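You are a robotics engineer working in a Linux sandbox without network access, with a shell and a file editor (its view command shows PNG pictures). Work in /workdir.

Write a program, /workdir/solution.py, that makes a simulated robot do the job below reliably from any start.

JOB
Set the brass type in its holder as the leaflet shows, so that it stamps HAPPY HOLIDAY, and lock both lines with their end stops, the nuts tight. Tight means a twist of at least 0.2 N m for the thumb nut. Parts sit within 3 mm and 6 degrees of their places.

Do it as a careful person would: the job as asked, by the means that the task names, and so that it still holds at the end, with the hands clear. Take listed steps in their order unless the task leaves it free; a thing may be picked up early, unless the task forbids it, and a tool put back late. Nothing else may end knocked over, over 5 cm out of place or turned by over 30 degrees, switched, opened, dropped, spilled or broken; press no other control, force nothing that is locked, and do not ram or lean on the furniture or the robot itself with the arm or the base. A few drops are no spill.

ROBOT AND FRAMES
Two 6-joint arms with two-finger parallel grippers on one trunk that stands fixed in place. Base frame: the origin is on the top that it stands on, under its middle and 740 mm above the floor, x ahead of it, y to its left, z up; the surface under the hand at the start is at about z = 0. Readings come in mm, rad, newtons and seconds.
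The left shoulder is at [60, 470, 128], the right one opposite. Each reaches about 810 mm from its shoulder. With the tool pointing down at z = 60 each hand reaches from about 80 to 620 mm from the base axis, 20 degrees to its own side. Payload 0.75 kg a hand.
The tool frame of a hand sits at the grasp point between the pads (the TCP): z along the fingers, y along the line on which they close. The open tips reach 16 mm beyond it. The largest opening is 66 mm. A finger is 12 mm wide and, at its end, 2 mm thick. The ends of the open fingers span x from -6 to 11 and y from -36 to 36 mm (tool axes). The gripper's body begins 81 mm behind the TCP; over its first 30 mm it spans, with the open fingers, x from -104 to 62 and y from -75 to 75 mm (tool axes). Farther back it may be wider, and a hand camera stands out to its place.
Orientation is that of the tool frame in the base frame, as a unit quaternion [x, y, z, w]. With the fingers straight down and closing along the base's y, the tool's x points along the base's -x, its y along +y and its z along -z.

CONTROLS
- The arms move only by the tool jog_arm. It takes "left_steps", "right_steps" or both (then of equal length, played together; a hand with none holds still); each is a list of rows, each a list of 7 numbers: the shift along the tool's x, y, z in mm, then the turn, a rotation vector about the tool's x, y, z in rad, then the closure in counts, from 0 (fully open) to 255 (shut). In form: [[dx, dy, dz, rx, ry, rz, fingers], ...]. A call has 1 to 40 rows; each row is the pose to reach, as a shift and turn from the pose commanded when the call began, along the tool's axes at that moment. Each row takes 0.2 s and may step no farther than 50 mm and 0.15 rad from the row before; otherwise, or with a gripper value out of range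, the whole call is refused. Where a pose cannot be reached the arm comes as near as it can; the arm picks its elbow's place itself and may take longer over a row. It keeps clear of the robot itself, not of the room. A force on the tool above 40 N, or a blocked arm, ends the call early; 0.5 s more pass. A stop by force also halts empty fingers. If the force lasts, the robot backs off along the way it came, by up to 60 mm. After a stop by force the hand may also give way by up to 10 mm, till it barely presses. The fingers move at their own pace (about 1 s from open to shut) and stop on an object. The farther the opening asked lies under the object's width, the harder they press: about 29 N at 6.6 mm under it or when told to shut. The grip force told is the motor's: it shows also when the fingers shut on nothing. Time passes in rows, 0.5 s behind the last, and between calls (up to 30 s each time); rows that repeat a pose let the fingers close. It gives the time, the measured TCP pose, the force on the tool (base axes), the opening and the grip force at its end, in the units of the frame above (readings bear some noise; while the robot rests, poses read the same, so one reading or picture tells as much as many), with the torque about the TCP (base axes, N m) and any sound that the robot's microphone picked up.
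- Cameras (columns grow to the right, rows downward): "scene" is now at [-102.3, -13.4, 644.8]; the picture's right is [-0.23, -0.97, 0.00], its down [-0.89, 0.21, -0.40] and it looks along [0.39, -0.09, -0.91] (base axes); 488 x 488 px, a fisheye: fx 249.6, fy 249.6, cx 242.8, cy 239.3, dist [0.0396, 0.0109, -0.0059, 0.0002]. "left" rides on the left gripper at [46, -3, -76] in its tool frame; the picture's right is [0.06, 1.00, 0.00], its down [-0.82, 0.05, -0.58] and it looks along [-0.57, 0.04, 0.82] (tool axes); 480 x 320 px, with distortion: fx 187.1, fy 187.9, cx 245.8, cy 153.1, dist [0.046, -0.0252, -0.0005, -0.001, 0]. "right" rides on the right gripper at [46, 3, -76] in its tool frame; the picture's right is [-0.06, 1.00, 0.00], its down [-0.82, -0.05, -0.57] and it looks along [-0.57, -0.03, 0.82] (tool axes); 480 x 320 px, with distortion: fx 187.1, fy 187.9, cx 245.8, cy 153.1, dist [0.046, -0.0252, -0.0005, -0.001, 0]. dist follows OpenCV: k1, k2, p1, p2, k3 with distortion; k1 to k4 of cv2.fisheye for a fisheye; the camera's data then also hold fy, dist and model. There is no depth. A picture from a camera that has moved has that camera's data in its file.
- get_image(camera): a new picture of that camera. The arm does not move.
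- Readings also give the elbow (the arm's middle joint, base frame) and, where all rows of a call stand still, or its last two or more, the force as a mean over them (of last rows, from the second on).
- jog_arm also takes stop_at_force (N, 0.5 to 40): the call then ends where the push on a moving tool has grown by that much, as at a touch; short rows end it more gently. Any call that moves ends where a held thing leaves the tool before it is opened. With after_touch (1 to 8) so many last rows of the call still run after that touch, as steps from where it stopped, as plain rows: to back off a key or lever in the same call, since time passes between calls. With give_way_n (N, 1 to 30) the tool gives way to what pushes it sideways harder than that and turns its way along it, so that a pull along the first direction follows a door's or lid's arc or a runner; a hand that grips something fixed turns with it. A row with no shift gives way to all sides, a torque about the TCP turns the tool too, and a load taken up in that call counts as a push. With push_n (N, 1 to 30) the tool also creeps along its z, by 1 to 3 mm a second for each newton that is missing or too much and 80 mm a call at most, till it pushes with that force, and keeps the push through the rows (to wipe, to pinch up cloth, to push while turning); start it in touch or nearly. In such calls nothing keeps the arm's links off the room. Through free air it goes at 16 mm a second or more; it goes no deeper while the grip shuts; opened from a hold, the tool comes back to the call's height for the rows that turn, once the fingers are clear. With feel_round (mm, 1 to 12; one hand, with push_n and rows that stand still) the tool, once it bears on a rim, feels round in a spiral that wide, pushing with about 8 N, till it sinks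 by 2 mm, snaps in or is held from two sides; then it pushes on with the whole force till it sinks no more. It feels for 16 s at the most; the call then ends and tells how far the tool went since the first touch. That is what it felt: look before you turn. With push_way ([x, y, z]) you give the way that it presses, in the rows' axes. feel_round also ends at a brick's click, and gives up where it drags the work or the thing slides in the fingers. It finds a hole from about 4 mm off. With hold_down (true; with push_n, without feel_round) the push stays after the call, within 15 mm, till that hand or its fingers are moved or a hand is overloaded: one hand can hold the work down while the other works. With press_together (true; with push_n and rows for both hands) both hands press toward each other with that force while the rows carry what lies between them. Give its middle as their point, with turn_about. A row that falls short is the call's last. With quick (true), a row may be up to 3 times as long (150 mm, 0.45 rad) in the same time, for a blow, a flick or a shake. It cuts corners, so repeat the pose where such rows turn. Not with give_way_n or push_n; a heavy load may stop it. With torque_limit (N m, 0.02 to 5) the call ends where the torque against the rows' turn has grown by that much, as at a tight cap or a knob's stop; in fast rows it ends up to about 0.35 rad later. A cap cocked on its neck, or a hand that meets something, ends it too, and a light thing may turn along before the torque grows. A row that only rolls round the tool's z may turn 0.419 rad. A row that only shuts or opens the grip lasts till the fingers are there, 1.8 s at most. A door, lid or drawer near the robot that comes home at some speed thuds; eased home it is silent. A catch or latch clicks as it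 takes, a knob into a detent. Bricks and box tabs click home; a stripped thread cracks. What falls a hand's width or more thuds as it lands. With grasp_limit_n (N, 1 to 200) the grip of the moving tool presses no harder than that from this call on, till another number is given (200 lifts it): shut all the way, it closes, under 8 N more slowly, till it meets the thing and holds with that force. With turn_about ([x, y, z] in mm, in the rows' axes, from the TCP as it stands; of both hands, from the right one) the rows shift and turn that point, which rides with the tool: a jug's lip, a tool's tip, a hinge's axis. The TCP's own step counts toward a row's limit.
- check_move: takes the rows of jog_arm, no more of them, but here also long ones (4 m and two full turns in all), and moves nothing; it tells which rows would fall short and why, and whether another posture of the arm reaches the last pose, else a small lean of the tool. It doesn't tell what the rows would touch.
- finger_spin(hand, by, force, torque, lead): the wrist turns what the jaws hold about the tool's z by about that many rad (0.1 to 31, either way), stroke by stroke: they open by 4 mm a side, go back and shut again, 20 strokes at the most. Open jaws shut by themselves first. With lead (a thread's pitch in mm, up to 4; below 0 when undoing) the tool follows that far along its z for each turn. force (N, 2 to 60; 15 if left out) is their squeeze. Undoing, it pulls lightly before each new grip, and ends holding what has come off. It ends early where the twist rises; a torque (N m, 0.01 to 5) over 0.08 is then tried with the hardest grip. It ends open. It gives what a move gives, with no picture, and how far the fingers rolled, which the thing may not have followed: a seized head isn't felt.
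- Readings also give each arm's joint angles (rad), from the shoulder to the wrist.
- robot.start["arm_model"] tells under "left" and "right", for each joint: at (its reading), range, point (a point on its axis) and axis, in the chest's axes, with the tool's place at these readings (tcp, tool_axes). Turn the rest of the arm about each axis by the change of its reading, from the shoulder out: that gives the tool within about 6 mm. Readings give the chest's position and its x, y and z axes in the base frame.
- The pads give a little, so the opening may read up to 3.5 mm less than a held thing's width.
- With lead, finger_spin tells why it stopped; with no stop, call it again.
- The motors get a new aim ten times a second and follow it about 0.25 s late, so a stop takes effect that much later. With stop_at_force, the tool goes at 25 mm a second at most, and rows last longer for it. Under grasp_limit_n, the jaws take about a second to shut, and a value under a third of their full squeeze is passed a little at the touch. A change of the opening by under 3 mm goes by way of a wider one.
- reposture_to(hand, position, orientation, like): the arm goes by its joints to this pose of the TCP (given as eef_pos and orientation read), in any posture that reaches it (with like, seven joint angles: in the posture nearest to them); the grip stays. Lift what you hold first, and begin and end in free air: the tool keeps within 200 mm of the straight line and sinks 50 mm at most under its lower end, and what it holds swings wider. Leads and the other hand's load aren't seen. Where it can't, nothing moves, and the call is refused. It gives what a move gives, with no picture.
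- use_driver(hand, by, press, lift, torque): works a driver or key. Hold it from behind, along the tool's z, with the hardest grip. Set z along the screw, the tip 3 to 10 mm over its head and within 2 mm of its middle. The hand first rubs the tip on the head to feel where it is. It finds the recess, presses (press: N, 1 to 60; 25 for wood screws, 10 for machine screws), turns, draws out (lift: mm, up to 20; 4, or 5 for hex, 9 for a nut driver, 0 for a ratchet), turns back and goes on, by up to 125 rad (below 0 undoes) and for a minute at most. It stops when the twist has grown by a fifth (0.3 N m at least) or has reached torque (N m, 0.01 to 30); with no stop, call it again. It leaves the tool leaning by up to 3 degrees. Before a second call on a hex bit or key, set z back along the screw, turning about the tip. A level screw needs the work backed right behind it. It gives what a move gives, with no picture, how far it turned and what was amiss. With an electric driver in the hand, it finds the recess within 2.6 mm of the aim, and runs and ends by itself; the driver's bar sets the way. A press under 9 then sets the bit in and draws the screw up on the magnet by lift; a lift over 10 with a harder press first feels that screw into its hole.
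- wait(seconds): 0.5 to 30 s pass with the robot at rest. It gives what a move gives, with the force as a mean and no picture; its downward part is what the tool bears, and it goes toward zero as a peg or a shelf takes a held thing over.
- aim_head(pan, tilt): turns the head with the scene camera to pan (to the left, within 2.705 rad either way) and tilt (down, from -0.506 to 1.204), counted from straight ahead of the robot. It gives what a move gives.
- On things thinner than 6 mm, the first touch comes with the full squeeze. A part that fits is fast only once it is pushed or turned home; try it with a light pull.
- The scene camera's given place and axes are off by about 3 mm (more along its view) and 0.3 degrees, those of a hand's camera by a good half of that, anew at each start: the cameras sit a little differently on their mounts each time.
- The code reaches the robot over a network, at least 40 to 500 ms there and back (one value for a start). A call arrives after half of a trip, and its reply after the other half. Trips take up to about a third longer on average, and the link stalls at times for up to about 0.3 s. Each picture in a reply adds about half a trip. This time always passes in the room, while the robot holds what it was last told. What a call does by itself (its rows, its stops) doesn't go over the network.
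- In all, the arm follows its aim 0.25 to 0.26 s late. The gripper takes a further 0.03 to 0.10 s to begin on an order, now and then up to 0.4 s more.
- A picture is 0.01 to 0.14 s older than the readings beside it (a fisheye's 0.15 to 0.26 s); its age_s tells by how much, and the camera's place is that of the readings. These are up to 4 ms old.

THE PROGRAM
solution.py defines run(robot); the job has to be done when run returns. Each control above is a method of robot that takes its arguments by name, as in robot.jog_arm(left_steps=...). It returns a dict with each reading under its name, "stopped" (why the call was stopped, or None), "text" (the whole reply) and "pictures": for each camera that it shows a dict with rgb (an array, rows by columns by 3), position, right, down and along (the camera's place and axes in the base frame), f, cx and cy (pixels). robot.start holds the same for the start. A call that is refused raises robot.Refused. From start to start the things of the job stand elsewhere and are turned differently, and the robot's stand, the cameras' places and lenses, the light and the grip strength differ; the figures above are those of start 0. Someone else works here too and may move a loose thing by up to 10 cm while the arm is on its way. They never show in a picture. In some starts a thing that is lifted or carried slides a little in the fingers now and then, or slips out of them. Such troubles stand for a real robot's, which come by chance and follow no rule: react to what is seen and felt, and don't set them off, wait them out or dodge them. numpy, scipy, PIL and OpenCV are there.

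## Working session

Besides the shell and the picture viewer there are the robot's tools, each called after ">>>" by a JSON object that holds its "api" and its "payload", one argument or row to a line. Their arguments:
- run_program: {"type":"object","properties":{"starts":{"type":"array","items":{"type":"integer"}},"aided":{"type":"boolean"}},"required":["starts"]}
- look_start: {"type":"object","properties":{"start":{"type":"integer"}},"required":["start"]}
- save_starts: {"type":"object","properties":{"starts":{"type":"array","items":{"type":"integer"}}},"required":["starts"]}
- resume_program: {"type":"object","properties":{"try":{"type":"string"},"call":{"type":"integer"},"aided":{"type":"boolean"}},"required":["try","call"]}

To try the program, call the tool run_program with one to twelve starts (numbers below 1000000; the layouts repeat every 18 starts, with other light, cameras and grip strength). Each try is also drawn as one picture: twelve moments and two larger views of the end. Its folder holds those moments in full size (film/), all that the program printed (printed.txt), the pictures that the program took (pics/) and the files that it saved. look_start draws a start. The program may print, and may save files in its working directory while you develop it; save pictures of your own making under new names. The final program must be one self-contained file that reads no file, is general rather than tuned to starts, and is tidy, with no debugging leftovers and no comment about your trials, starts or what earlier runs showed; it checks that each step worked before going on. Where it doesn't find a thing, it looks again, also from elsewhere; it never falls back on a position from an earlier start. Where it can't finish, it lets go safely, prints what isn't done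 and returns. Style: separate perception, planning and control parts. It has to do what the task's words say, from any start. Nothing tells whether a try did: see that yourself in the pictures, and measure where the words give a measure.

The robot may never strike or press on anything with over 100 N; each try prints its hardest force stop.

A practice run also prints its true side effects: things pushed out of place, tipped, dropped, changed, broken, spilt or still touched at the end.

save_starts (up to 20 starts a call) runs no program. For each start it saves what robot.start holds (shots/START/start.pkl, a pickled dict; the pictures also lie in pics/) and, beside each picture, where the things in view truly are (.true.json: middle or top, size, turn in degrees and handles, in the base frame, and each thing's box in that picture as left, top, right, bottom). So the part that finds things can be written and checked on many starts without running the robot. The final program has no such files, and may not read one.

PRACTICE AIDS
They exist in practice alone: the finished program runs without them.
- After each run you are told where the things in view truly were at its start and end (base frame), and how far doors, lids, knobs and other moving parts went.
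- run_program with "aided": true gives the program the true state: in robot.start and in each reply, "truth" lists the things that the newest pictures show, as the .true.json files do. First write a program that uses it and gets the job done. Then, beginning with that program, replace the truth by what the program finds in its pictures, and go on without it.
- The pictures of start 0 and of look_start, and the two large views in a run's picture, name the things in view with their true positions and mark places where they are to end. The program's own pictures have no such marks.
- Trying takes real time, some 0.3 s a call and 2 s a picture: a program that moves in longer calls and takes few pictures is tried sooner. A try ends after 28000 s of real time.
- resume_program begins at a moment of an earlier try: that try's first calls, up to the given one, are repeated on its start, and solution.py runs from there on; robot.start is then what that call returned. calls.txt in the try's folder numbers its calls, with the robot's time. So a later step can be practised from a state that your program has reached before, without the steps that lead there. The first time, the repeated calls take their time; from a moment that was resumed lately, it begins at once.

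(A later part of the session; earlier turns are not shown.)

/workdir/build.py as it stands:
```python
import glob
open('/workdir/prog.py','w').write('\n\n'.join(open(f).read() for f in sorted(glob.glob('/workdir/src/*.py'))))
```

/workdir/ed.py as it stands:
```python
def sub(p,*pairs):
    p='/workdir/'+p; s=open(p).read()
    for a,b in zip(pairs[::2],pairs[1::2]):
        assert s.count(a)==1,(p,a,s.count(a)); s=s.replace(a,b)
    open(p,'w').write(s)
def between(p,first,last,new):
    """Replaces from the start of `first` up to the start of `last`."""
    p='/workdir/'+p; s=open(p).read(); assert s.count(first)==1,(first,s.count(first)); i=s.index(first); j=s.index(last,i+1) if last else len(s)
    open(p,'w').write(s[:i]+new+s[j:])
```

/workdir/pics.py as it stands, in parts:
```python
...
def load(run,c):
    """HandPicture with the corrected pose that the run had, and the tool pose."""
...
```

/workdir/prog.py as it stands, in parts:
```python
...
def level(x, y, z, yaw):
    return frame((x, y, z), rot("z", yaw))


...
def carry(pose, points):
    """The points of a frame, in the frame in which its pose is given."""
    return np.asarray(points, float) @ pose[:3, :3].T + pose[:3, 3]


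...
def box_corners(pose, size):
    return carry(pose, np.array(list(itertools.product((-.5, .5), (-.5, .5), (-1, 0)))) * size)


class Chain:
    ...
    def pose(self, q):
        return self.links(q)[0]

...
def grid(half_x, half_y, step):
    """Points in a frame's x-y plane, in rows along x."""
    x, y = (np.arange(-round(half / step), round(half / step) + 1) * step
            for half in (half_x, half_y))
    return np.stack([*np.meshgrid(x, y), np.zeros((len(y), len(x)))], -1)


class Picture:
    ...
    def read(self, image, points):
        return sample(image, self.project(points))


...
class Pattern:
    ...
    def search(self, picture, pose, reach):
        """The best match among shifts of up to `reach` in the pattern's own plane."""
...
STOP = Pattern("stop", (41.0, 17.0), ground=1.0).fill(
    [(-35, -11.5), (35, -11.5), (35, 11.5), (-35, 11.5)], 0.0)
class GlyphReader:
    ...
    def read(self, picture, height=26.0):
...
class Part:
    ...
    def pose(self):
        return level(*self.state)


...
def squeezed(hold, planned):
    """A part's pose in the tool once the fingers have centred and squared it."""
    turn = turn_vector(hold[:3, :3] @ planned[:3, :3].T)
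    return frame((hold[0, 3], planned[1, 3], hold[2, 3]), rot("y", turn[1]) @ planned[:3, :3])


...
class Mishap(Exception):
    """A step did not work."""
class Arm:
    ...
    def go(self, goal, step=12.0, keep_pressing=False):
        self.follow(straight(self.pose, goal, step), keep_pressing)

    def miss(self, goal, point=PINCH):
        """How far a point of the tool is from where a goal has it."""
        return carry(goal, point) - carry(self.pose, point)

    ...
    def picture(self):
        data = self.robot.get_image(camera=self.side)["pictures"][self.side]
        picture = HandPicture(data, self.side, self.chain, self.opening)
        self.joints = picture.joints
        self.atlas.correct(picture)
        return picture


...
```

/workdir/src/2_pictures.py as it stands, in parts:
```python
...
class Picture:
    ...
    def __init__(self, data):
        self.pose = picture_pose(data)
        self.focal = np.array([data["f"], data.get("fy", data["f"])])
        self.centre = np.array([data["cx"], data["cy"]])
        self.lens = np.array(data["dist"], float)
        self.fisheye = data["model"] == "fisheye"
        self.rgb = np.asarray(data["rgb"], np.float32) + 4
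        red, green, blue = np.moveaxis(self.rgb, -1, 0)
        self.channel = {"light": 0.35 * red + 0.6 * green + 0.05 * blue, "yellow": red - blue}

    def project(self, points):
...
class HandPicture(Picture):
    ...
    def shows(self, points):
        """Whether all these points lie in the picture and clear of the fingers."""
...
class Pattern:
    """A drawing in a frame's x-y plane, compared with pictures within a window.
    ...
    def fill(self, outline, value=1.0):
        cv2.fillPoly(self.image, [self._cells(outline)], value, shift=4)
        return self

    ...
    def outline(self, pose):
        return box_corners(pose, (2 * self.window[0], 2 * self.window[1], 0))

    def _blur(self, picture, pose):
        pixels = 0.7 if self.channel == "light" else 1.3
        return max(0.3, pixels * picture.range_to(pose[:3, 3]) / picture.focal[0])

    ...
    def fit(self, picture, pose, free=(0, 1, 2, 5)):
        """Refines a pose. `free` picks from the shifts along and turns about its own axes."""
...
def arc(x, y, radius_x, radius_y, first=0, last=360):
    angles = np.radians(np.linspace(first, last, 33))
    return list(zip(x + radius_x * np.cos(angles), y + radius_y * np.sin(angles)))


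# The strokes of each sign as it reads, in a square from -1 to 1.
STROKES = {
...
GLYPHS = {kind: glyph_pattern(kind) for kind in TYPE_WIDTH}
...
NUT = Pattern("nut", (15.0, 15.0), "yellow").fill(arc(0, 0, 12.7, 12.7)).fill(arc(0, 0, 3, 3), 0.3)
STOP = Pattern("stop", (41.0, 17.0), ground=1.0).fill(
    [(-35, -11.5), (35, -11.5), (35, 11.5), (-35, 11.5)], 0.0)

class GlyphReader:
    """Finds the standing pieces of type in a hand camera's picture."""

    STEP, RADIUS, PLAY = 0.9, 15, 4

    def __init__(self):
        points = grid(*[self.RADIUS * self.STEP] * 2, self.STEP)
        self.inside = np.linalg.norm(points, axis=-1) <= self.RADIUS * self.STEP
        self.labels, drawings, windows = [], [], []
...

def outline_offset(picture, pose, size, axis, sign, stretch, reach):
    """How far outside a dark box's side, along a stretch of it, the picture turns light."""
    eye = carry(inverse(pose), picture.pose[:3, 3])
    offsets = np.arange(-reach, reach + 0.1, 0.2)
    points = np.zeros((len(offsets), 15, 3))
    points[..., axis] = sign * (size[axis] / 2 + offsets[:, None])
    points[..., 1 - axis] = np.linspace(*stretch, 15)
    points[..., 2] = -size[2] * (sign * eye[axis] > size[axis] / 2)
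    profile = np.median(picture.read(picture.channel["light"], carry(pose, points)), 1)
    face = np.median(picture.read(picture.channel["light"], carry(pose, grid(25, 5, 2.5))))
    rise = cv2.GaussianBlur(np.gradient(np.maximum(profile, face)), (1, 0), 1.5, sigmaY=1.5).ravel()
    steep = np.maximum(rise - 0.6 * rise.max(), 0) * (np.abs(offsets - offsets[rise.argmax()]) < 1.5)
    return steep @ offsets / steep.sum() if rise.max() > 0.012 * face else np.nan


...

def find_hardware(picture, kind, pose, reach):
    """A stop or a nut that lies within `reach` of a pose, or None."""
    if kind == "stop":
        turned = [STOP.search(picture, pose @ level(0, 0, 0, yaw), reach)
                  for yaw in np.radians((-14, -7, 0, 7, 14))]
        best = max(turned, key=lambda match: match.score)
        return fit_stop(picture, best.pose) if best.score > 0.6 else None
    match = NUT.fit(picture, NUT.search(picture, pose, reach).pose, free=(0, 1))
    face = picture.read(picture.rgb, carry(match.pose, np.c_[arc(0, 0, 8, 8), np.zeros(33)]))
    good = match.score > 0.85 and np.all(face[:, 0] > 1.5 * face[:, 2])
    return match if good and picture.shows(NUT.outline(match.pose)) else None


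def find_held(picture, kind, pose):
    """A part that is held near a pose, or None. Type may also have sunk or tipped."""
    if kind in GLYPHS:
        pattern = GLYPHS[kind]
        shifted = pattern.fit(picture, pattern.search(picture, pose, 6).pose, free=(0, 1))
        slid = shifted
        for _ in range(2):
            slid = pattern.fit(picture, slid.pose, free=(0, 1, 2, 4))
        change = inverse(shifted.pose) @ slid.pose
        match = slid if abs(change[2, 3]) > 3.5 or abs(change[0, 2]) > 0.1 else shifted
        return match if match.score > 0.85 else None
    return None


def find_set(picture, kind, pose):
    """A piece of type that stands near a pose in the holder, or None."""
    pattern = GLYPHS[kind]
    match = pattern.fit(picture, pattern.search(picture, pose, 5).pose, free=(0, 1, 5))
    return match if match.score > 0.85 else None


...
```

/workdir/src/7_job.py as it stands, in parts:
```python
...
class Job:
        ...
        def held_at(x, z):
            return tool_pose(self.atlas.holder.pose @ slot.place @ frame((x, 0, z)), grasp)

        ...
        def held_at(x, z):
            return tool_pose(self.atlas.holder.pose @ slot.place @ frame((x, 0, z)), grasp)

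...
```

```bash
cd /workdir; cat src/7_job.py dev.py hooks.py tr.sh crop.py pics.py ed.py t22.py; ls runs
```

```text
# =============================================================================
# Control: the job
# =============================================================================

class Job:
    """Looks, plans and moves, one slot after the other."""

    def __init__(self, robot):
        self.robot = robot
        self.atlas = Atlas({side: Chain(robot.start, side) for side in SIDES})
        self.planner = Planner(self.atlas)
        self.arms = {side: Arm(robot, side, self.atlas) for side in SIDES}
        self.slots = job_slots()
        self.filled = 0

    # ----- getting about

    def travel(self, side, goal, without=None):
        for other in SIDES:
            if other != side:
                self.park(other)
        arm = self.arms[side]
        path = self.planner.route(side, arm.pose, goal, arm.opening, without)
        if path is None:
            raise Mishap(f"no route for the {side} hand")
        arm.follow(path)

    def park(self, side):
        arm, goal = self.arms[side], self.planner.parking(side)
        if apart(arm.pose[:3, 3], goal[:3, 3]) > 60:
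            arm.follow(self.planner.way_home(side, arm.pose))

    def rise(self, side):
        arm = self.arms[side]
        arm.go(aloft(arm.pose))
        if not arm.command_known:
            arm.pin_command()

    # ----- looking

    def look(self, side):
        return self.atlas.absorb(self.arms[side].picture())

    def look_at(self, point, **wishes):
        """Looks at a point from the best pose that can be reached, and returns that pose."""
        for side, tool in itertools.islice(self.planner.views(point, **wishes), 3):
            try:
                self.travel(side, tool)
            except Mishap:
                self.rise(side)
                continue
            self.look(side)
            return tool
        return None

    def view_table(self):
        for side in SIDES:
            self.park(side)
        for pan, tilt in ((0, 1.0), (0.2, 1.15), (-0.2, 0.85)):
            self.robot.aim_head(pan=pan, tilt=tilt)
            self.robot.wait(seconds=0.5)
            table = TableView(Picture(self.robot.get_image(camera="scene")["pictures"]["scene"]))
            if ((table.holder is not None or self.atlas.holder)
                    and (table.leaflet is not None or self.atlas.leaflet is not None)):
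                self.atlas.take_table(table)
                return
        raise Mishap("the holder and the leaflet are not to be seen")

    def calibrate(self, side):
        """Looks at a group of type and at the holder from several sides, to learn an arm's errors."""
        point, earlier = self.planner.practice_point(side), []
        for tilts, distance, margin in (((0,), 100, 25), ((20,), 90, 20), ((-20,), 75, 12),
                                        ((0, 10), 65, 5)):
            tool = self.look_at(point, sides=[side], earlier=earlier, tilts=tilts,
                                distance=distance, margin=margin)
            earlier += [] if tool is None else [tool]
        earlier = []
        for x in (-65, -40, -90, -65, -65):
            tool = self.look_at(carry(self.atlas.holder.pose, (x, 0, RAIL_TOP)), sides=[side],
                                earlier=earlier)
            earlier += [] if tool is None else [tool]
            if self.atlas.words_seen(side) >= 9:
                break

    def look_at_hints(self):
        """Has a close look at each thing in the head's view that is not known yet."""
        looks = {}
        while hints := [hint for hint in self.atlas.unexplained() if len(looks.get(hint, [])) < 2]:
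            hint = min(hints, key=lambda hint: min(apart(hint.state, arm.pose[:3, 3])
                                                   for arm in self.arms.values()))
            earlier = looks.setdefault(hint, [])
            tool = self.look_at(hint.state[:3], earlier=earlier)
            earlier += [np.eye(4)] * 2 if tool is None else [tool]

    # ----- taking and putting

    def pick(self, move):
        arm, part, grasp = self.arms[move.side], move.part, move.grasp
        turn = inverse(part.pose) @ move.start
        self.travel(move.side, aloft(tool_pose(move.start, grasp)))
        if part.posture == "standing" and part not in self.look(move.side):
            self.atlas.forget(part)
            raise Mishap(f"{part.kind} is not where it was")
        tool = tool_pose(part.pose @ turn, grasp)
        arm.set_fingers(grasp.width + 2 * grasp.gap)
        above = raised(tool, part.state[2] + 10 - carry(tool, PINCH)[2])
        arm.go(above)
        arm.settle(above, tolerance=grasp.gap / 4)
        arm.go(tool, 6)
        arm.settle(tool, tolerance=0.8)
        hold = inverse(arm.pose) @ part.pose @ turn
        arm.set_fingers(0)
        self.atlas.forget(part)
        if not -5 < arm.opening - grasp.width < 1.5:
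            raise Mishap(f"the fingers closed to {arm.opening} mm on {part.kind}")
        return grasp._replace(hold=squeezed(hold, grasp.hold))

    def checked_hold(self, move, grasp):
        """The grasp as a new picture shows it."""
        arm = self.arms[move.side]
        picture = arm.picture()
        self.atlas.absorb_words(picture)
        if arm.opening < grasp.width - 5:
            raise Mishap(f"{move.part.kind} has slipped out")
        if move.part.posture != "standing":
            return grasp
        match = find_held(picture, move.part.kind, arm.pose @ grasp.hold)
        if match is None:
            return grasp
        return grasp._replace(hold=squeezed(inverse(arm.pose) @ match.pose, grasp.hold))

    def let_go(self, side, opening):
        arm = self.arms[side]
        arm.relax()
        arm.set_fingers(opening)
        self.rise(side)
        arm.set_fingers(WIDE_OPEN)

    def put_down(self, move, grasp):
        arm, part = self.arms[move.side], move.part
        self.travel(move.side, raised(tool_pose(move.goal, grasp), 40))
        grasp = self.checked_hold(move, grasp)
        tool = tool_pose(move.goal, grasp)
        arm.go(raised(tool, 5))
        arm.go(raised(tool, -1.5), 3)
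        self.let_go(move.side, grasp.width + 14)
        self.atlas.expect(part.kind, move.goal)
        self.look(move.side)

    def set_type(self, move, grasp, slot):
        arm, size = self.arms[move.side], move.part.size

        def held_at(x, z):
            return tool_pose(self.atlas.holder.pose @ slot.place @ frame((x, 0, z)), grasp)

        self.travel(move.side, held_at(-7, 16))
        grasp = self.checked_hold(move, grasp)
        foot = carry(grasp.hold, (0, 0, -size[2]))
        arm.go(held_at(-3.5, 8.5), 5)
        arm.settle(held_at(-3.5, 8.5), foot, 0.5)
        arm.go(held_at(-3.5, -2.5), 3)
        _, y, z = carry(inverse(held_at(0, 0) @ grasp.hold), carry(arm.pose, grasp.hold[:3, 3]))
        if z > 3.5:
            raise Mishap(f"{slot.kind} does not go into the channel")
        arm.go(held_at(5, z + 0.3), 2)
        self.let_go(move.side, grasp.width + 8)
        match = find_set(arm.picture(), slot.kind, self.atlas.holder.pose @ slot.place)

    def set_stop(self, move, grasp, slot):
        arm = self.arms[move.side]

        def held_at(x, z):
            return tool_pose(self.atlas.holder.pose @ slot.place @ frame((x, 0, z)), grasp)

        self.travel(move.side, held_at(0, 32))
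        grasp = self.checked_hold(move, grasp)
        foot = carry(grasp.hold, (0, 0, -SIZE["stop"][2]))
        arm.go(held_at(0, 20), 5)
        arm.settle(held_at(0, 20), foot, 0.25)
        arm.go(held_at(0, 12), 3)
        arm.go(held_at(0, -2), 3)
        self.let_go(move.side, grasp.width + 8)

    def set_nut(self, move, grasp, slot):
        arm = self.arms[move.side]
        turn = level(0, 0, 0, yaw_of(move.goal) - self.atlas.holder.state[3])

        def held_at(z):
            return tool_pose(self.atlas.holder.pose @ raised(slot.place, z) @ turn, grasp)

        self.travel(move.side, held_at(22))
        grasp = self.checked_hold(move, grasp)
        foot = carry(grasp.hold, (0, 0, -SIZE["nut"][2]))
        arm.go(held_at(10), 5)
        arm.settle(held_at(10), foot, 0.25)
        arm.go(held_at(6), 2)
        for _ in range(4):
            reply = arm.spin(25, lead=NUT_PITCH, torque=NUT_TORQUE)
            print(arm.miss(held_at(0)), arm.opening)
            if reply["stopped"] or "twist" in reply["text"]:
                break
        self.rise(move.side)
        arm.set_fingers(WIDE_OPEN)

    # ----- the whole

    def fill(self, slot):
        for _ in range(8):
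            parts = [part for part in self.atlas.parts if part.kind == slot.kind]
            move = next(self.planner.moves(parts, slot), None)
            if move is None:
                raise Mishap(f"no way to bring {slot.kind} to its place")
            grasp = self.pick(move)
            if not move.final:
                self.put_down(move, grasp)
                continue
            {"stop": self.set_stop, "nut": self.set_nut}.get(slot.kind, self.set_type)(
                move, grasp, slot)
            self.atlas.seated.append(Part.at(slot.kind, self.atlas.holder.pose @ slot.place))
            if slot.kind not in GLYPHS:
                self.look(move.side)
            return

    def prepare(self):
        for arm in self.arms.values():
            arm.pin_command()
        self.view_table()
        for side in SIDES:
            self.calibrate(side)
        self.look_at_hints()

    def work(self):
        while self.filled < len(self.slots):
            self.fill(self.slots[self.filled])
            self.filled += 1
        for side in SIDES:
            self.park(side)


def run(robot):
    job = Job(robot)
    job.prepare()
    job.work()
"""Development wrapper: traces to trace.txt, checkpoints for resume_program."""
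import sys, os, pickle, time, traceback, json, importlib.util
import numpy as np
np.set_printoptions(suppress=True, linewidth=200, precision=2)
spec = importlib.util.spec_from_file_location('prog', '/workdir/prog.py'); prog = importlib.util.module_from_spec(spec); sys.modules['prog'] = prog; spec.loader.exec_module(prog)
from prog import *
F = None; R = None
def T(*a):
    print('[%d %.0fs]' % (R.n, R.t), *a, file=F, flush=True)
class Proxy:
    def __init__(s, robot): s.r = robot; s.n = 0; s.t = 0; s.start = robot.start; s.Refused = robot.Refused; s.truth = None
    def __getattr__(s, name):
        f = getattr(s.r, name)
        def call(**kw):
            s.n += 1
            rep = f(**kw); s.t = rep.get('time_s', s.t); s.last = rep
            if rep.get('truth'): s.truth = rep['truth']
            if rep.get('stopped') or name in ('finger_spin',): T('REPLY', name, rep['stopped'], '|', ' / '.join(l for l in rep['text'].split('\n') if not l.startswith(('left', 'right', 'chest', 'head', 'time'))))
            elif 'sound' in rep.get('text', '') or 'heard' in rep.get('text', ''): T('SOUND', [l for l in rep['text'].split('\n') if 'sound' in l or 'heard' in l])
            return rep
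        return call
def wrapm(cls, name, before=None, after=None):
    if not hasattr(cls, name): return
    f = getattr(cls, name)
    def g(*a, **k):
        c = before(*a, **k) if before else None
        r = f(*a, **k)
        if after: after(r, c, *a, **k)
        return r
    setattr(cls, name, g)
def d(R_): return np.degrees(turn_vector(R_))
def ps(P): return '%s yaw %.0f' % (P[:3, 3].round(1), np.degrees(yaw_of(P)))
def checkpoint(job, tag):
    saved = job.robot; rd = job.atlas.reader; job.robot = None; job.atlas.reader = None
    for a in job.arms.values(): a.robot = None
    tb = job.atlas.table
    if tb is not None and not os.path.exists('table_%d.pkl' % id(tb)): pickle.dump(tb, open('table_%d.pkl' % id(tb), 'wb'))
    job.atlas.table = os.path.abspath('table_%d.pkl' % id(tb))
    pickle.dump(job, open('ck_%d.pkl' % R.n, 'wb'))
    job.robot = saved; job.atlas.reader = rd; job.atlas.table = tb
    for a in job.arms.values(): a.robot = saved
    T('=== checkpoint', tag)
def restore(path, robot=None):
    job = pickle.load(open(path, 'rb')); job.robot = robot; job.atlas.reader = GlyphReader(); job.atlas.table = pickle.load(open(job.atlas.table, 'rb'))
    for a in job.arms.values(): a.robot = robot
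    return job
def install():
    exec(open('/workdir/hooks.py').read(), globals())
def run(robot):
    global F, R
    F = open('trace.txt', 'w'); R = Proxy(robot); install(); t0 = time.time()
    cfg = json.load(open('/workdir/resume.json')) if os.path.exists('/workdir/resume.json') else {}
    try:
        if robot.start.get('time_s', 0) > 1 and cfg:
            R.n = cfg['call']; job = restore('/workdir/runs/%s/ck_%d.pkl' % (cfg['try'], cfg['call']), R)
            exec(cfg.get('code', 'job.work()'), globals(), dict(job=job, robot=R))
        else:
            pickle.dump(robot.start, open('start.pkl', 'wb')); prog.run(R)
    except Exception:
        T(traceback.format_exc()); print(traceback.format_exc().strip().split(chr(10))[-1][:200])
    print('calls', R.n, 'sim %.0f' % R.t, 'real %.0f' % (time.time() - t0))
wrapm(Job, 'fill', before=lambda job, slot: checkpoint(job, '%d %s' % (job.slots.index(slot) if 0 else job.filled, slot.kind)))
wrapm(Job, 'pick', before=lambda job, m: T('pick', m.side, m.part.kind, m.part.posture, ps(m.start), 'tilt', m.grasp.tilt, 'gap', m.grasp.gap, 'cost %.1f' % m.grasp.cost, 'final' if m.final else 'relay ' + ps(m.goal)),
      after=lambda g, c, job, m: T('  held opening', job.arms[m.side].opening, 'hold-plan', g.hold[:3, 3] - m.grasp.hold[:3, 3], d(g.hold[:3, :3] @ m.grasp.hold[:3, :3].T)))
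wrapm(Arm, 'settle', before=lambda a, goal, point=PINCH, tolerance=.35: (R.n, a.miss(goal, point)),
      after=lambda r, c, a, goal, point=PINCH, tolerance=.35: T('  settle', c[1], '->', a.miss(goal, point), d(goal[:3, :3] @ a.pose[:3, :3].T), 'n', R.n - c[0]))
wrapm(Arm, 'go', after=lambda r, c, a, goal, *x, **k: T('  go z %.1f miss(holder axes)' % goal[2, 3], a.miss(goal) @ a.atlas.holder.pose[:3, :3], d(goal[:3, :3] @ a.pose[:3, :3].T), 'F', R.last.get(a.side + '_contact_force'), 'op', a.opening) if goal[2, 3] < 84 else None)
def _pic(p, c, a):
    T('  picture', a.side, ps(a.pose))
    pickle.dump((p.side, p.opening, p.pose, p.joints, a.pose), open('pic_%d.pkl' % R.n, 'wb'))
wrapm(Arm, 'picture', after=_pic)
wrapm(Atlas, 'absorb', after=lambda r, c, A, p: T('  seen', ''.join(q.kind if len(q.kind) == 1 else '(%s)' % q.kind for q in r), 'parts', len(A.parts), 'unexpl', len(A.unexplained()), 'words', A.words_seen(p.side), 'off', np.degrees(A.offsets(p.side)), A.errors[p.side][6:9], 'holder', A.holder.state[:2], '%.2f' % np.degrees(A.holder.state[3])))
def _held(m, c, pic, kind, pose, *a):
    T('  in hand', None if m is None else ('%.2f' % m.score, (inverse(pose) @ m.pose)[:3, 3], d((inverse(pose) @ m.pose)[:3, :3])))
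wrapm(prog, 'find_held', after=_held)
_mi = Mishap.__init__
def _mishap(s, *a):
    _mi(s, *a); T('MISHAP', *a)
Mishap.__init__ = _mishap
wrapm(prog, 'find_set', after=lambda m, c, pic, kind, pose, *a: T('  set', kind, None if m is None else ('%.2f' % m.score, (inverse(pose) @ m.pose)[:3, 3], d((inverse(pose) @ m.pose)[:3, :3])[2].round(1))))
START = int(os.getcwd().split('start')[-1])
_plan = json.load(open('/workdir/plan.json')).get(str(START))
if _plan: wrapm(Job, 'work', before=lambda job: exec(_plan, globals(), dict(job=job)))
#!/bin/bash
# tr.sh run [from-call] [to-call] [exclude-regex]
awk -v a=${2:-0} -v b=${3:-99999} '{n=substr($1,2)+0; if ($1 ~ /^\[/) k=(n>=a&&n<=b); if (k) print}' /workdir/runs/$1/trace.txt | grep -Ev "${4:-picture|  seen|~~|\^\^}" | sed -E 's/array//g; s/ +/ /g; s/\[ /[/g; s/ \]/]/g; s/miss\(holder axes\)/miss/' | cut -c1-${W:-190}
import sys,cv2,numpy as np,glob,pics
# crop.py out run cols x0 y0 w h scale calls...
out,run,cols,x0,y0,w,h,sc=sys.argv[1],sys.argv[2],*map(int,sys.argv[3:8]),float(sys.argv[8]); ims=[]
for c in sys.argv[9:]:
    f=pics.files(run)[int(c)]; im=cv2.imread(f)[y0:y0+h,x0:x0+w]
    im=(255*(im/255.)**0.75).astype(np.uint8)
    im=cv2.resize(im,None,fx=sc,fy=sc,interpolation=cv2.INTER_CUBIC); cv2.putText(im,c,(5,20),0,.6,(0,0,255),2); ims.append(im)
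while len(ims)%cols: ims.append(ims[0]*0)
cv2.imwrite(out,np.vstack([np.hstack(ims[i:i+cols]) for i in range(0,len(ims),cols)]))
import glob,os,json,pickle,cv2,numpy as np
def files(run):
    calls=[int(l.split()[0]) for l in open(f'/workdir/runs/{run}/calls.txt') if 'get_image' in l]
    fs=sorted((f for f in glob.glob(f'/workdir/runs/{run}/pics/*.png') if not os.path.basename(f).startswith('000')),key=lambda f:int(os.path.basename(f).split('_')[0]))
    return dict(zip(calls[::-1],fs[::-1]))
def load(run,c):
    """HandPicture with the corrected pose that the run had, and the tool pose."""
    import prog
    f=files(run)[c]; d=json.load(open(f[:-4]+'.json')); d['rgb']=cv2.imread(f)[...,::-1]
    if 'scene' in f: return prog.Picture(d)
    side,op,pose,joints,tool=pickle.load(open(f'/workdir/runs/{run}/pic_{c}.pkl','rb'))
    sp=f'/workdir/runs/{run}/start.pkl'
    st=pickle.load(open(sp if os.path.exists(sp) else open(f'/workdir/runs/{run}/origin.txt').read(),'rb'))
    p=prog.HandPicture(d,side,prog.Chain(st,side),op); p.pose=pose; p.tool=tool
    return p
def sub(p,*pairs):
    p='/workdir/'+p; s=open(p).read()
    for a,b in zip(pairs[::2],pairs[1::2]):
        assert s.count(a)==1,(p,a,s.count(a)); s=s.replace(a,b)
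    open(p,'w').write(s)
def between(p,first,last,new):
    """Replaces from the start of `first` up to the start of `last`."""
    p='/workdir/'+p; s=open(p).read(); assert s.count(first)==1,(first,s.count(first)); i=s.index(first); j=s.index(last,i+1) if last else len(s)
    open(p,'w').write(s[:i]+new+s[j:])
import pics,pickle,glob
from prog import *
np.set_printoptions(suppress=True,linewidth=170,precision=2)
for run,stops,nuts in (('010_start3',[(182,66,-161),(215,10,-171)],[]),('010_start5',[(207,132,16),(180,-1,98)],[]),('009_start1',[(155,201,-114),(250,-6,-126)],[])):
    for c,f in sorted(pics.files(run).items()):
        if 'scene' in f: continue
        p=pics.load(run,c)
        for x,y,a in stops:
            P=level(x,y,10,np.radians(a+4))
            if p.range_to(P[:3,3])<220 and p.shows(box_corners(P,(70,21,0))) and p.opening>60:
                m=find_hardware(p,'stop',P,15); print(run,c,(x,y),'%.0f'%p.range_to(P[:3,3]),m and (m.pose[:2,3]-(x,y),'%.1f'%(np.degrees(yaw_of(m.pose))-a)))
p=pics.load('010_start3',92); g=make_grasp(Part('stop',[0]*4),0,0,4,7); P=p.tool@g.hold; m=fit_stop(p,P); print(m and inverse(P)@m.pose)
002_start4
003_start0
004_start0
005_start0
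006_start4
006_start9
007_start0
007_start4
007_start9
008_start9
009_start1
010_start3
010_start5
```

```bash
cd /workdir; ./tr.sh 010_start3 78 200 | tail -50; ls runs/010_start3; tail -30 runs/010_start3/calls.txt; cat runs/010_start3/printed.txt | tail
```

```text
[81 330s] === checkpoint 14 stop
[81 330s] pick left stop standing [210.1 9.9 10.] yaw 10 tilt 0 gap 7 cost 0.0 final
[85 341s] go z 32.1 miss [1.23 -0.3 1.57] [-0.19 -0.11 -0.09] F [-1.0, 2.1, 0.0] op 35.0
[85 341s] settle [-0.29 -1.23 1.57] -> [-0.29 -1.23 1.57] [-0.19 -0.11 -0.09] n 0
[86 344s] go z 18.1 miss [0.47 0.25 1.99] [-0.13 -0.11 0.15] F [-0.9, 1.7, -2.3] op 35.0
[89 349s] settle [0.25 -0.47 1.99] -> [0.04 0.39 0.31] [0.11 -0.09 0.11] n 3
[90 350s] held opening 21.1 hold-plan [-0.09 0. -0.31] [0. -0.1 0.]
[92 358s] in hand None
[93 361s] go z 49.7 miss [1.6 0.97 0.75] [-0.3 -0.16 0.26] F [-4.1, 3.9, -3.2] op 21.1
[95 364s] settle [0.99 -1.63 0.76] -> [-0.02 -0.05 0.53] [0.04 0.14 -0.05] n 2
[96 366s] go z 41.7 miss [0.49 0.55 2.79] [-0.04 -0.17 -0.11] F [-1.9, 2.6, -4.6] op 21.1
[97 369s] go z 27.7 miss [-0.32 -0.78 -1.76] [-0.05 0.18 0.02] F [3.1, -2.8, 4.6] op 21.1
[102 376s] === checkpoint 15 stop
[102 376s] MISHAP no way to bring stop to its place
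[102 376s] Traceback (most recent call last):
 File "/workdir/dev.py", line 58, in run
 pickle.dump(robot.start, open('start.pkl', 'wb')); prog.run(R)
 File "/workdir/prog.py", line 1611, in run
 job.work()
 File "/workdir/dev.py", line 27, in g
 r = f(*a, **k)
 File "/workdir/prog.py", line 1602, in work
 self.fill(self.slots[self.filled])
 File "/workdir/dev.py", line 27, in g
 r = f(*a, **k)
 File "/workdir/prog.py", line 1580, in fill
 raise Mishap(f"no way to bring {slot.kind} to its place")
prog.Mishap: no way to bring stop to its place

calls.txt
ck_102.pkl
ck_81.pkl
film
film.png
pic_102.pkl
pic_11.pkl
pic_14.pkl
pic_17.pkl
pic_20.pkl
pic_22.pkl
pic_25.pkl
pic_28.pkl
pic_32.pkl
pic_35.pkl
pic_38.pkl
pic_41.pkl
pic_43.pkl
pic_46.pkl
pic_50.pkl
pic_54.pkl
pic_56.pkl
pic_61.pkl
pic_66.pkl
pic_71.pkl
pic_75.pkl
pic_77.pkl
pic_79.pkl
pic_81.pkl
pic_83.pkl
pic_92.pkl
pics
printed.txt
solution.py
start.pkl
table_140618514310416.pkl
trace.txt
73 313.9 s jog_arm
74 318.6 s jog_arm
75 318.7 s get_image
76 322.2 s jog_arm
77 322.4 s get_image
78 327.4 s jog_arm
79 327.6 s get_image
80 330.2 s jog_arm
81 330.3 s get_image
82 335.2 s jog_arm
83 335.4 s get_image
84 338.3 s jog_arm
85 341.4 s jog_arm
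86 343.6 s jog_arm
87 345.3 s jog_arm
88 347.1 s jog_arm
89 348.8 s jog_arm
90 350.0 s jog_arm
91 358.1 s jog_arm
92 358.3 s get_image
93 360.6 s jog_arm
94 362.5 s jog_arm
95 364.1 s jog_arm
96 366.4 s jog_arm
97 368.9 s jog_arm
98 370.3 s jog_arm
99 371.6 s jog_arm
100 374.6 s jog_arm
101 376.3 s jog_arm
102 376.5 s get_image
  File "/workdir/prog.py", line 1602, in work
    self.fill(self.slots[self.filled])
    ~~~~~~~~~^^^^^^^^^^^^^^^^^^^^^^^^^
  File "/workdir/dev.py", line 27, in g
    r = f(*a, **k)
  File "/workdir/prog.py", line 1580, in fill
    raise Mishap(f"no way to bring {slot.kind} to its place")
prog.Mishap: no way to bring stop to its place

calls 102 sim 376 real 391
```

```bash
cd /workdir; python3 build.py; python3 crop.py v/a.png 010_start3 3 0 0 480 320 1.2 56 61 83 92; python3 crop.py v/b.png 010_start5 3 0 0 480 320 1.2 71 73 76; python3 -c "
import cv2,numpy as np
cv2.imwrite('v/a.png',np.vstack([cv2.imread('v/a.png'),cv2.imread('v/b.png')]))"
```

```text
(no output)
```

View /workdir/v/a.png

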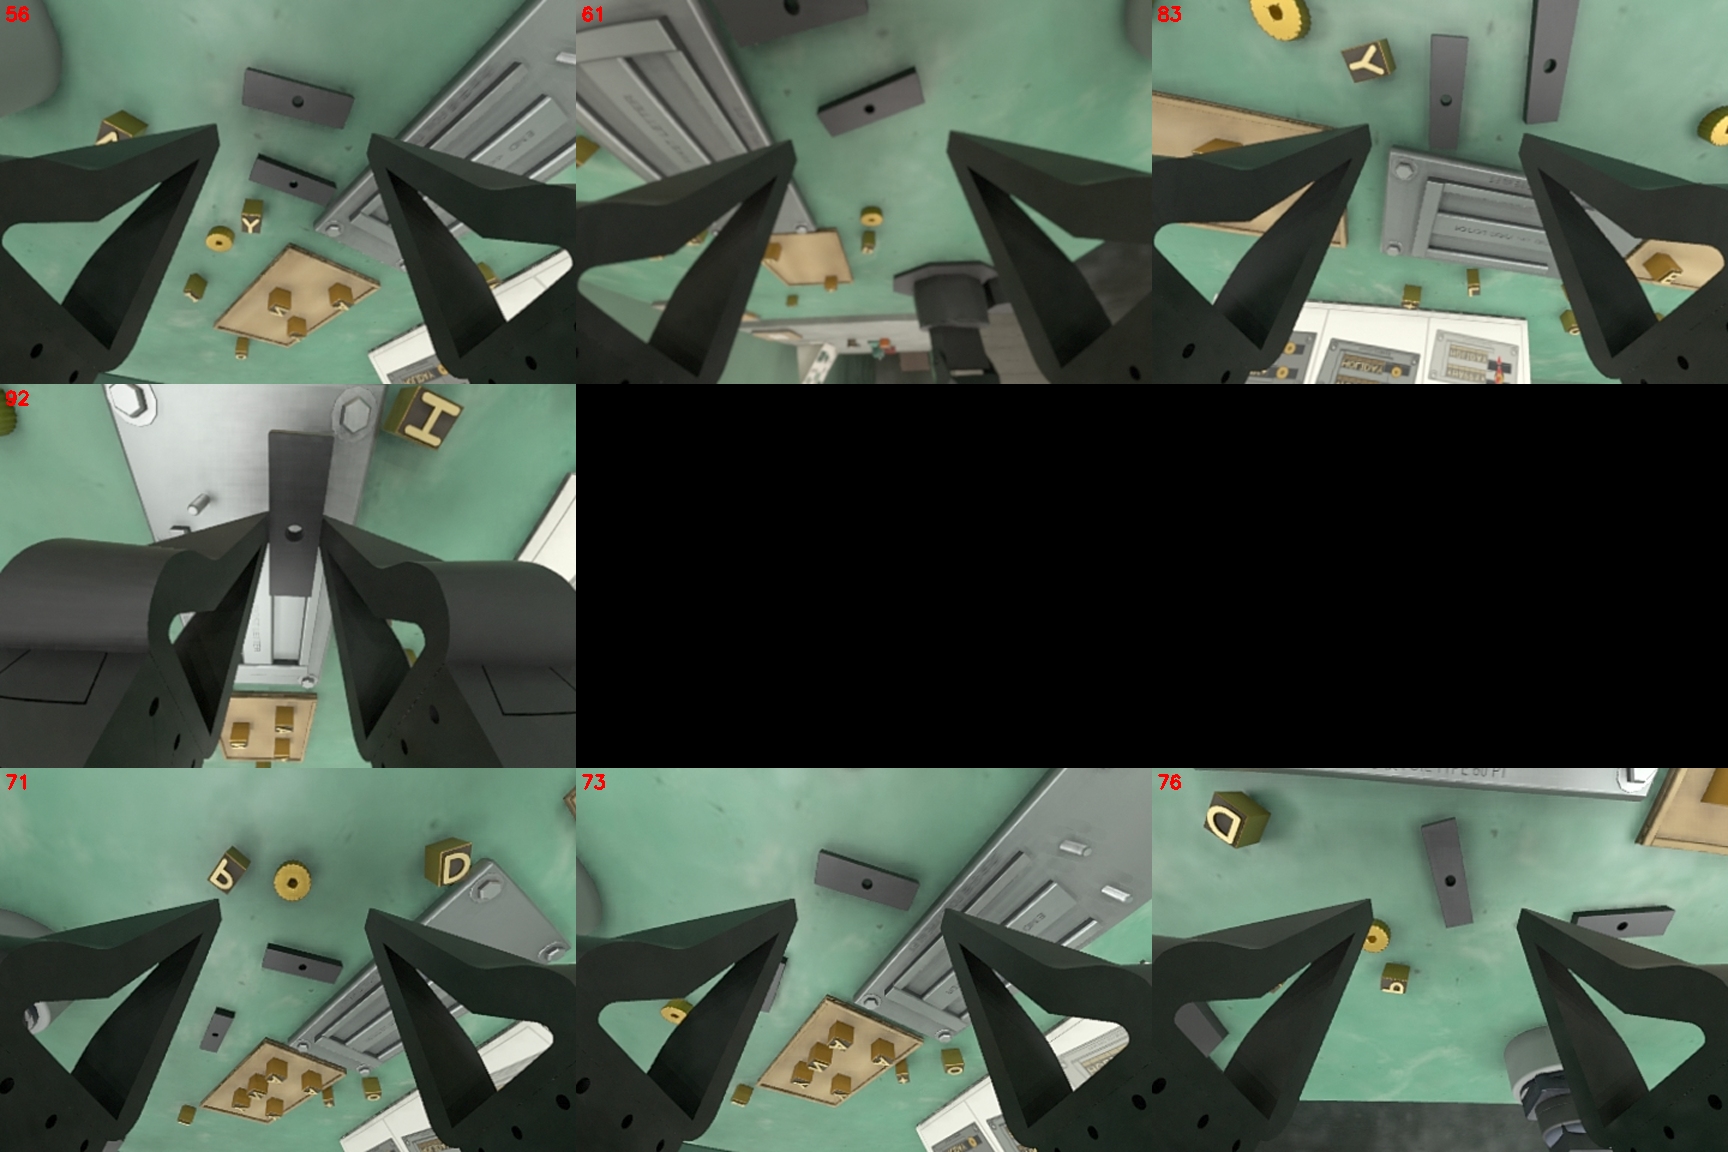

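```bash
cd /workdir; cat > t23.py <<'E'
import pics,pickle,glob
from prog import *
np.set_printoptions(suppress=True,linewidth=170,precision=2)
ims=[]
for run,c,(x,y,a) in (('010_start3',56,(182,66,-161)),('010_start3',83,(215,10,-171)),('010_start5',73,(207,132,16)),('010_start5',76,(180,-1,98))):
    p=pics.load(run,c); P=level(x,y,10,np.radians(a))
    ms=[STOP.search(p,P@level(0,0,0,yaw),15) for yaw in np.radians((-14,-7,0,7,14))]
    print(run,c,[round(float(m.score),2) for m in ms],[m.pose[:2,3]-(x,y) for m in ms][2])
    im=p.read(p.rgb,carry(P,grid(50,25,0.25)))
    r,g,b=np.moveaxis(np.log(im),-1,0)
    ims.append(np.hstack([im[...,::-1],np.dstack([np.clip((g-r)*300+60,0,255)]*3),np.dstack([im[...,1]]*3)]))
cv2.imwrite('v/a.png',np.vstack(ims))
E
python3 t23.py; python3 - <<'E'
import json,glob
for s in range(18):
    t=json.load(open(glob.glob(f'/workdir/shots/{s}/pics/*scene.true.json')[0]))
    t=t if isinstance(t,list) else t.get('things',t)
    if s==0: print([x for x in t if 'stop' in str(x.get('name'))], [x for x in t if 'nut' in str(x.get('name'))])
E
```

```text
010_start3 56 [0.55, 0.61, 0.73, 0.68, 0.61] [-0.33  0.95]
010_start3 83 [0.56, 0.61, 0.64, 0.61, 0.55] [4.44 0.7 ]
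010_start5 73 [0.49, 0.54, 0.63, 0.62, 0.58] [1.51 1.99]
010_start5 76 [0.4, 0.41, 0.4, 0.33, 0.22] [5.95 4.37]
[{'name': 'end stop', 'centre': [-48.0, 94.0, 5.0], 'size': [70.0, 21.0, 10.0], 'yaw': 48.0, 'tilt': 0, 'foot_top_z': [0.0, 10.0], 'box': [182, 319, 211, 341]}, {'name': 'end stop', 'centre': [-53.0, -105.0, 5.0], 'size': [70.0, 21.0, 10.0], 'yaw': 21.0, 'tilt': 0, 'foot_top_z': [0.0, 10.0], 'box': [262, 301, 285, 329]}] [][ WARN:0@1.527] global loadsave.cpp:1063 imwrite_ Unsupported depth image for selected encoder is fallbacked to CV_8U.
```

View /workdir/v/a.png

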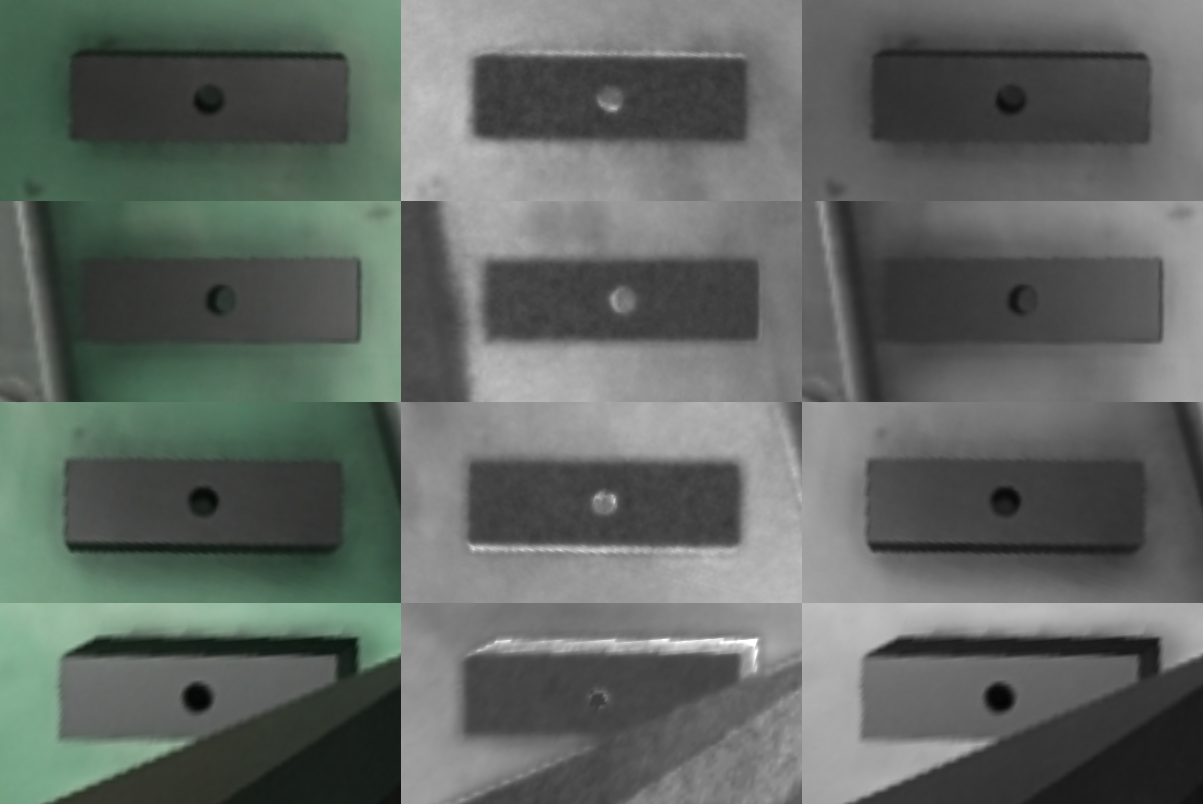

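```bash
cd /workdir; python3 - <<'E'
import json,glob
for s in range(18):
    t=json.load(open(glob.glob(f'/workdir/shots/{s}/pics/*scene.true.json')[0]))
    t=t if isinstance(t,list) else t.get('things',t)
    print(s,[(x['name'][:9],x['foot_top_z'][0]) for x in t if any(k in x['name'] for k in ('stop','nut'))])
E
python3 - <<'E'
from ed import *
between('src/2_pictures.py','def outline_offset','def find_set','''def find_hardware(picture, kind, pose, reach):
    """A stop or a nut that lies within `reach` of a pose, or None."""
    if kind == "stop":
        turned = [STOP.search(picture, pose @ level(0, 0, 0, yaw), reach)
                  for yaw in np.radians((-14, -7, 0, 7, 14))]
        match = STOP.fit(picture, max(turned, key=lambda match: match.score).pose, free=(0, 1, 5))
        good = match.score > 0.8 and picture.shows(box_corners(match.pose, (74, 25, 0)))
        return match if good else None
    match = NUT.fit(picture, NUT.search(picture, pose, reach).pose, free=(0, 1))
    face = picture.read(picture.rgb, carry(match.pose, ring(8)))
    good = match.score > 0.85 and np.all(face[:, 0] > 1.5 * face[:, 2])
    return match if good and picture.shows(NUT.outline(match.pose)) else None


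def find_held(picture, kind, pose):
    """A part that is held near a pose, found by its glyph or its hole, or None."""
    if kind in HOLES:
        face = np.median(picture.read(picture.rgb, carry(pose, ring(7))), 0)
        picture.channel["unlike"] = np.minimum(
            np.linalg.norm(np.log(picture.rgb / face), axis=-1), 0.6)
    pattern = HOLES.get(kind) or GLYPHS[kind]
    match = pattern.fit(picture, pattern.search(picture, pose, 5).pose, free=(0, 1))
    return match if match.score > 0.85 else None


''')
between('src/2_pictures.py','STOP = Pattern','class GlyphReader','''STOP = Pattern("stop", (38.0, 13.5), "colour", ground=1.0).fill(
    [(-35, -10.5), (35, -10.5), (35, 10.5), (-35, 10.5)], 0.0).fill(arc(0, 0, 3.5, 3.5))
HOLES = {kind: Pattern(kind, (6.0, 6.0), "unlike").fill(arc(0, 0, radius, radius))
         for kind, radius in (("stop", 3.7), ("nut", 3.2))}


''')
sub('src/2_pictures.py','''        self.channel = {"light": 0.35 * red + 0.6 * green + 0.05 * blue, "yellow": red - blue}
''','''        self.channel = {"light": 0.35 * red + 0.6 * green + 0.05 * blue, "yellow": red - blue,
                        "colour": np.minimum(np.log(green / red), 0.4)}
''','''# The strokes of each sign''','''def ring(radius):
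    return np.c_[arc(0, 0, radius, radius), np.zeros(33)]


# The strokes of each sign''','''pixels = 0.7 if self.channel == "light" else 1.3''','''pixels = 0.7 if self.channel in ("light", "unlike") else 1.3''')
E
python3 build.py; sed -i 's/^p=pics.load(.010_start3.,92).*/p=pics.load("010_start3",92); g=make_grasp(Part("stop",[0]*4),0,0,4,7); P=p.tool@g.hold; m=find_held(p,"stop",P); print(m and (inverse(P)@m.pose,m.score))/; s/m and (m.pose\[:2,3\]-(x,y),/m and ("%.2f"%m.score,m.pose[:2,3]-(x,y),/' t22.py; python3 t22.py
```

```text
0 [('end stop', 0.0), ('end stop', 0.0)]
1 [('end stop', 0.0), ('end stop', 0.0)]
2 [('end stop', 0.0), ('end stop', 0.0)]
3 [('end stop', 0.0), ('end stop', 0.0)]
4 [('end stop', 0.0), ('end stop', 0.0)]
5 [('end stop', 0.0), ('end stop', 0.0)]
6 [('end stop', 0.0), ('end stop', 0.0)]
7 [('end stop', 0.0), ('end stop', 0.0)]
8 [('end stop', 0.0), ('end stop', 0.0)]
9 [('end stop', 0.0), ('end stop', 0.0)]
10 [('end stop', 0.0), ('end stop', 0.0)]
11 [('end stop', 0.0), ('end stop', 0.0), ('thumb nut', 0.0)]
12 [('end stop', 0.0), ('end stop', 0.0)]
13 [('end stop', 0.0), ('end stop', 0.0)]
14 [('end stop', 0.0), ('end stop', 0.0)]
15 [('end stop', 0.0), ('end stop', 0.0)]
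16 [('end stop', 0.0), ('end stop', 0.0)]
17 [('end stop', 0.0), ('end stop', 0.0)]
010_start3 46 (182, 66) 198 ('0.94', array([-1.78, -1.58]), '0.2')
010_start3 46 (215, 10) 183 ('0.96', array([-1.35, -1.44]), '0.0')
010_start3 56 (182, 66) 154 ('0.95', array([-2.39, -0.74]), '1.1')
010_start3 56 (215, 10) 183 ('0.96', array([-2.43,  0.47]), '0.7')
010_start3 61 (182, 66) 157 ('0.94', array([-3.36,  1.36]), '0.8')
010_start3 71 (215, 10) 209 ('0.91', array([-5.41,  0.21]), '-0.2')
010_start3 83 (215, 10) 159 ('0.97', array([-4.99, -0.46]), '-0.1')
010_start5 71 (207, 132) 200 ('0.95', array([-0.35,  0.21]), '0.9')
010_start5 73 (207, 132) 161 ('0.96', array([0.68, 0.02]), '0.9')
010_start5 76 (207, 132) 161 ('0.97', array([0.95, 0.06]), '0.5')
010_start5 78 (180, -1) 162 ('0.96', array([ 1.99, -1.  ]), '0.3')
009_start1 21 (155, 201) 176 ('0.98', array([ 5.87, -4.19]), '-4.2')
009_start1 51 (250, -6) 214 None
009_start1 54 (250, -6) 155 ('0.97', array([ 0.39, -1.51]), '-0.2')
009_start1 59 (250, -6) 156 ('0.95', array([ 0.94, -1.59]), '0.2')
(array([[ 1.  , -0.  ,  0.  , -0.58],
       [-0.  ,  1.  ,  0.  , -0.33],
       [ 0.  ,  0.  ,  1.  ,  0.  ],
       [ 0.  ,  0.  ,  0.  ,  1.  ]]), np.float64(0.9156117205345271))
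```

```bash
cd /workdir; python3 - <<'E'
from ed import *
sub('dev.py',"            R.n = cfg['call']; job","            import shutil; shutil.copy('/workdir/runs/%s/start.pkl' % cfg['try'], 'start.pkl')\n            R.n = cfg['call']; job")
sub('src/7_job.py','''        if not -5 < arm.opening - grasp.width < 1.5:
            raise Mishap(f"the fingers closed to {arm.opening} mm on {part.kind}")
''','''        if not -5 < arm.opening - grasp.width < 1.5:
            raise Mishap(f"the fingers closed to {arm.opening} mm on {part.kind}")
        find_held(arm.picture(), part.kind, arm.pose @ squeezed(hold, grasp.hold))
''','''        arm.go(held_at(6), 2)
''','''        arm.go(held_at(6), 2)
        arm.picture()
''','''            print(arm.miss(held_at(0)), arm.opening)
''','''            print(arm.miss(held_at(0)), arm.opening)
            arm.picture()
''')
E
python3 build.py; echo '{}' > plan.json; echo '{"try":"010_start3","call":102,"code":"job.filled=16; job.fill(job.slots[16])"}' > resume.json; cat solution.py
```

```text
import sys
sys.path.insert(0, '/workdir')
from dev import run
```

>>> {"api": "resume_program", "payload": {
  "try": "010_start3",
  "call": 102,
  "aided": true
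}}

```text
start 3: the program ran to its end; ended at 542 s after 25 calls; force stops 0; side effects: none; picture: runs/011_start3/film.png
truly, at the start (base frame, mm): brass star type middle [459.0, 19.0, 12.0], turned -2.0 degrees; brass type letter h middle [399.0, 212.0, 12.0], turned 74.0 degrees; brass type letter a middle [94.0, -18.0, 12.0], turned -5.0 degrees; brass type letter p middle [198.0, 261.0, 12.0], turned -17.0 degrees; brass type letter p middle [449.0, 371.0, 12.0], turned 69.0 degrees; brass type letter y middle [203.0, -38.0, 12.0], turned 25.0 degrees; brass star type middle [393.0, 542.0, 12.0], turned -87.0 degrees; brass type letter h middle [277.0, 412.0, 17.0], turned -91.0 degrees; brass type letter o middle [319.0, -302.0, 12.0], turned -149.0 degrees; brass type letter l middle [411.0, 86.0, 12.0], turned -72.0 degrees; brass type letter i middle [198.0, -174.0, 12.0], turned 56.0 degrees; brass type letter d middle [471.0, 247.0, 12.0], turned 93.0 degrees; brass type letter a middle [348.0, -93.0, 17.0], turned -90.0 degrees; brass type letter y middle [348.0, -189.0, 17.0], turned -90.0 degrees; end stop middle [182.0, 66.0, 5.0], turned -161.0 degrees; end stop middle [215.0, 10.0, 5.0], turned -171.0 degrees
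truly, at the end (base frame, mm): brass star type middle [459.0, 19.0, 12.0], turned -2.0 degrees; brass type letter h middle [399.0, 212.0, 12.0], turned 74.0 degrees; brass type letter a middle [94.0, -18.0, 12.0], turned -5.0 degrees; brass type letter p middle [198.0, 261.0, 12.0], turned -17.0 degrees; brass type letter p middle [449.0, 371.0, 12.0], turned 69.0 degrees; brass type letter y middle [203.0, -38.0, 12.0], turned 25.0 degrees; brass star type middle [393.0, 542.0, 12.0], turned -87.0 degrees; brass type letter h middle [277.0, 412.0, 17.0], turned -91.0 degrees; brass type letter o middle [319.0, -302.0, 12.0], turned -149.0 degrees; brass type letter i middle [198.0, -174.0, 12.0], turned 56.0 degrees; brass type letter a middle [348.0, -93.0, 17.0], turned -90.0 degrees; brass type letter y middle [348.0, -189.0, 17.0], turned -90.0 degrees; end stop middle [182.0, 66.0, 5.0], turned -161.0 degrees; end stop middle [346.0, 169.0, 17.0], turned 88.0 degrees; thumb nut middle [345.0, 169.0, 33.0], turned -172.0 degrees; thumb nut middle [191.0, -88.0, 6.0], turned 110.0 degrees
[-6.5   5.36  0.51] 65.7
[ 8.71  1.06 10.2 ] 61.7
calls 127 sim 542 real 158
```

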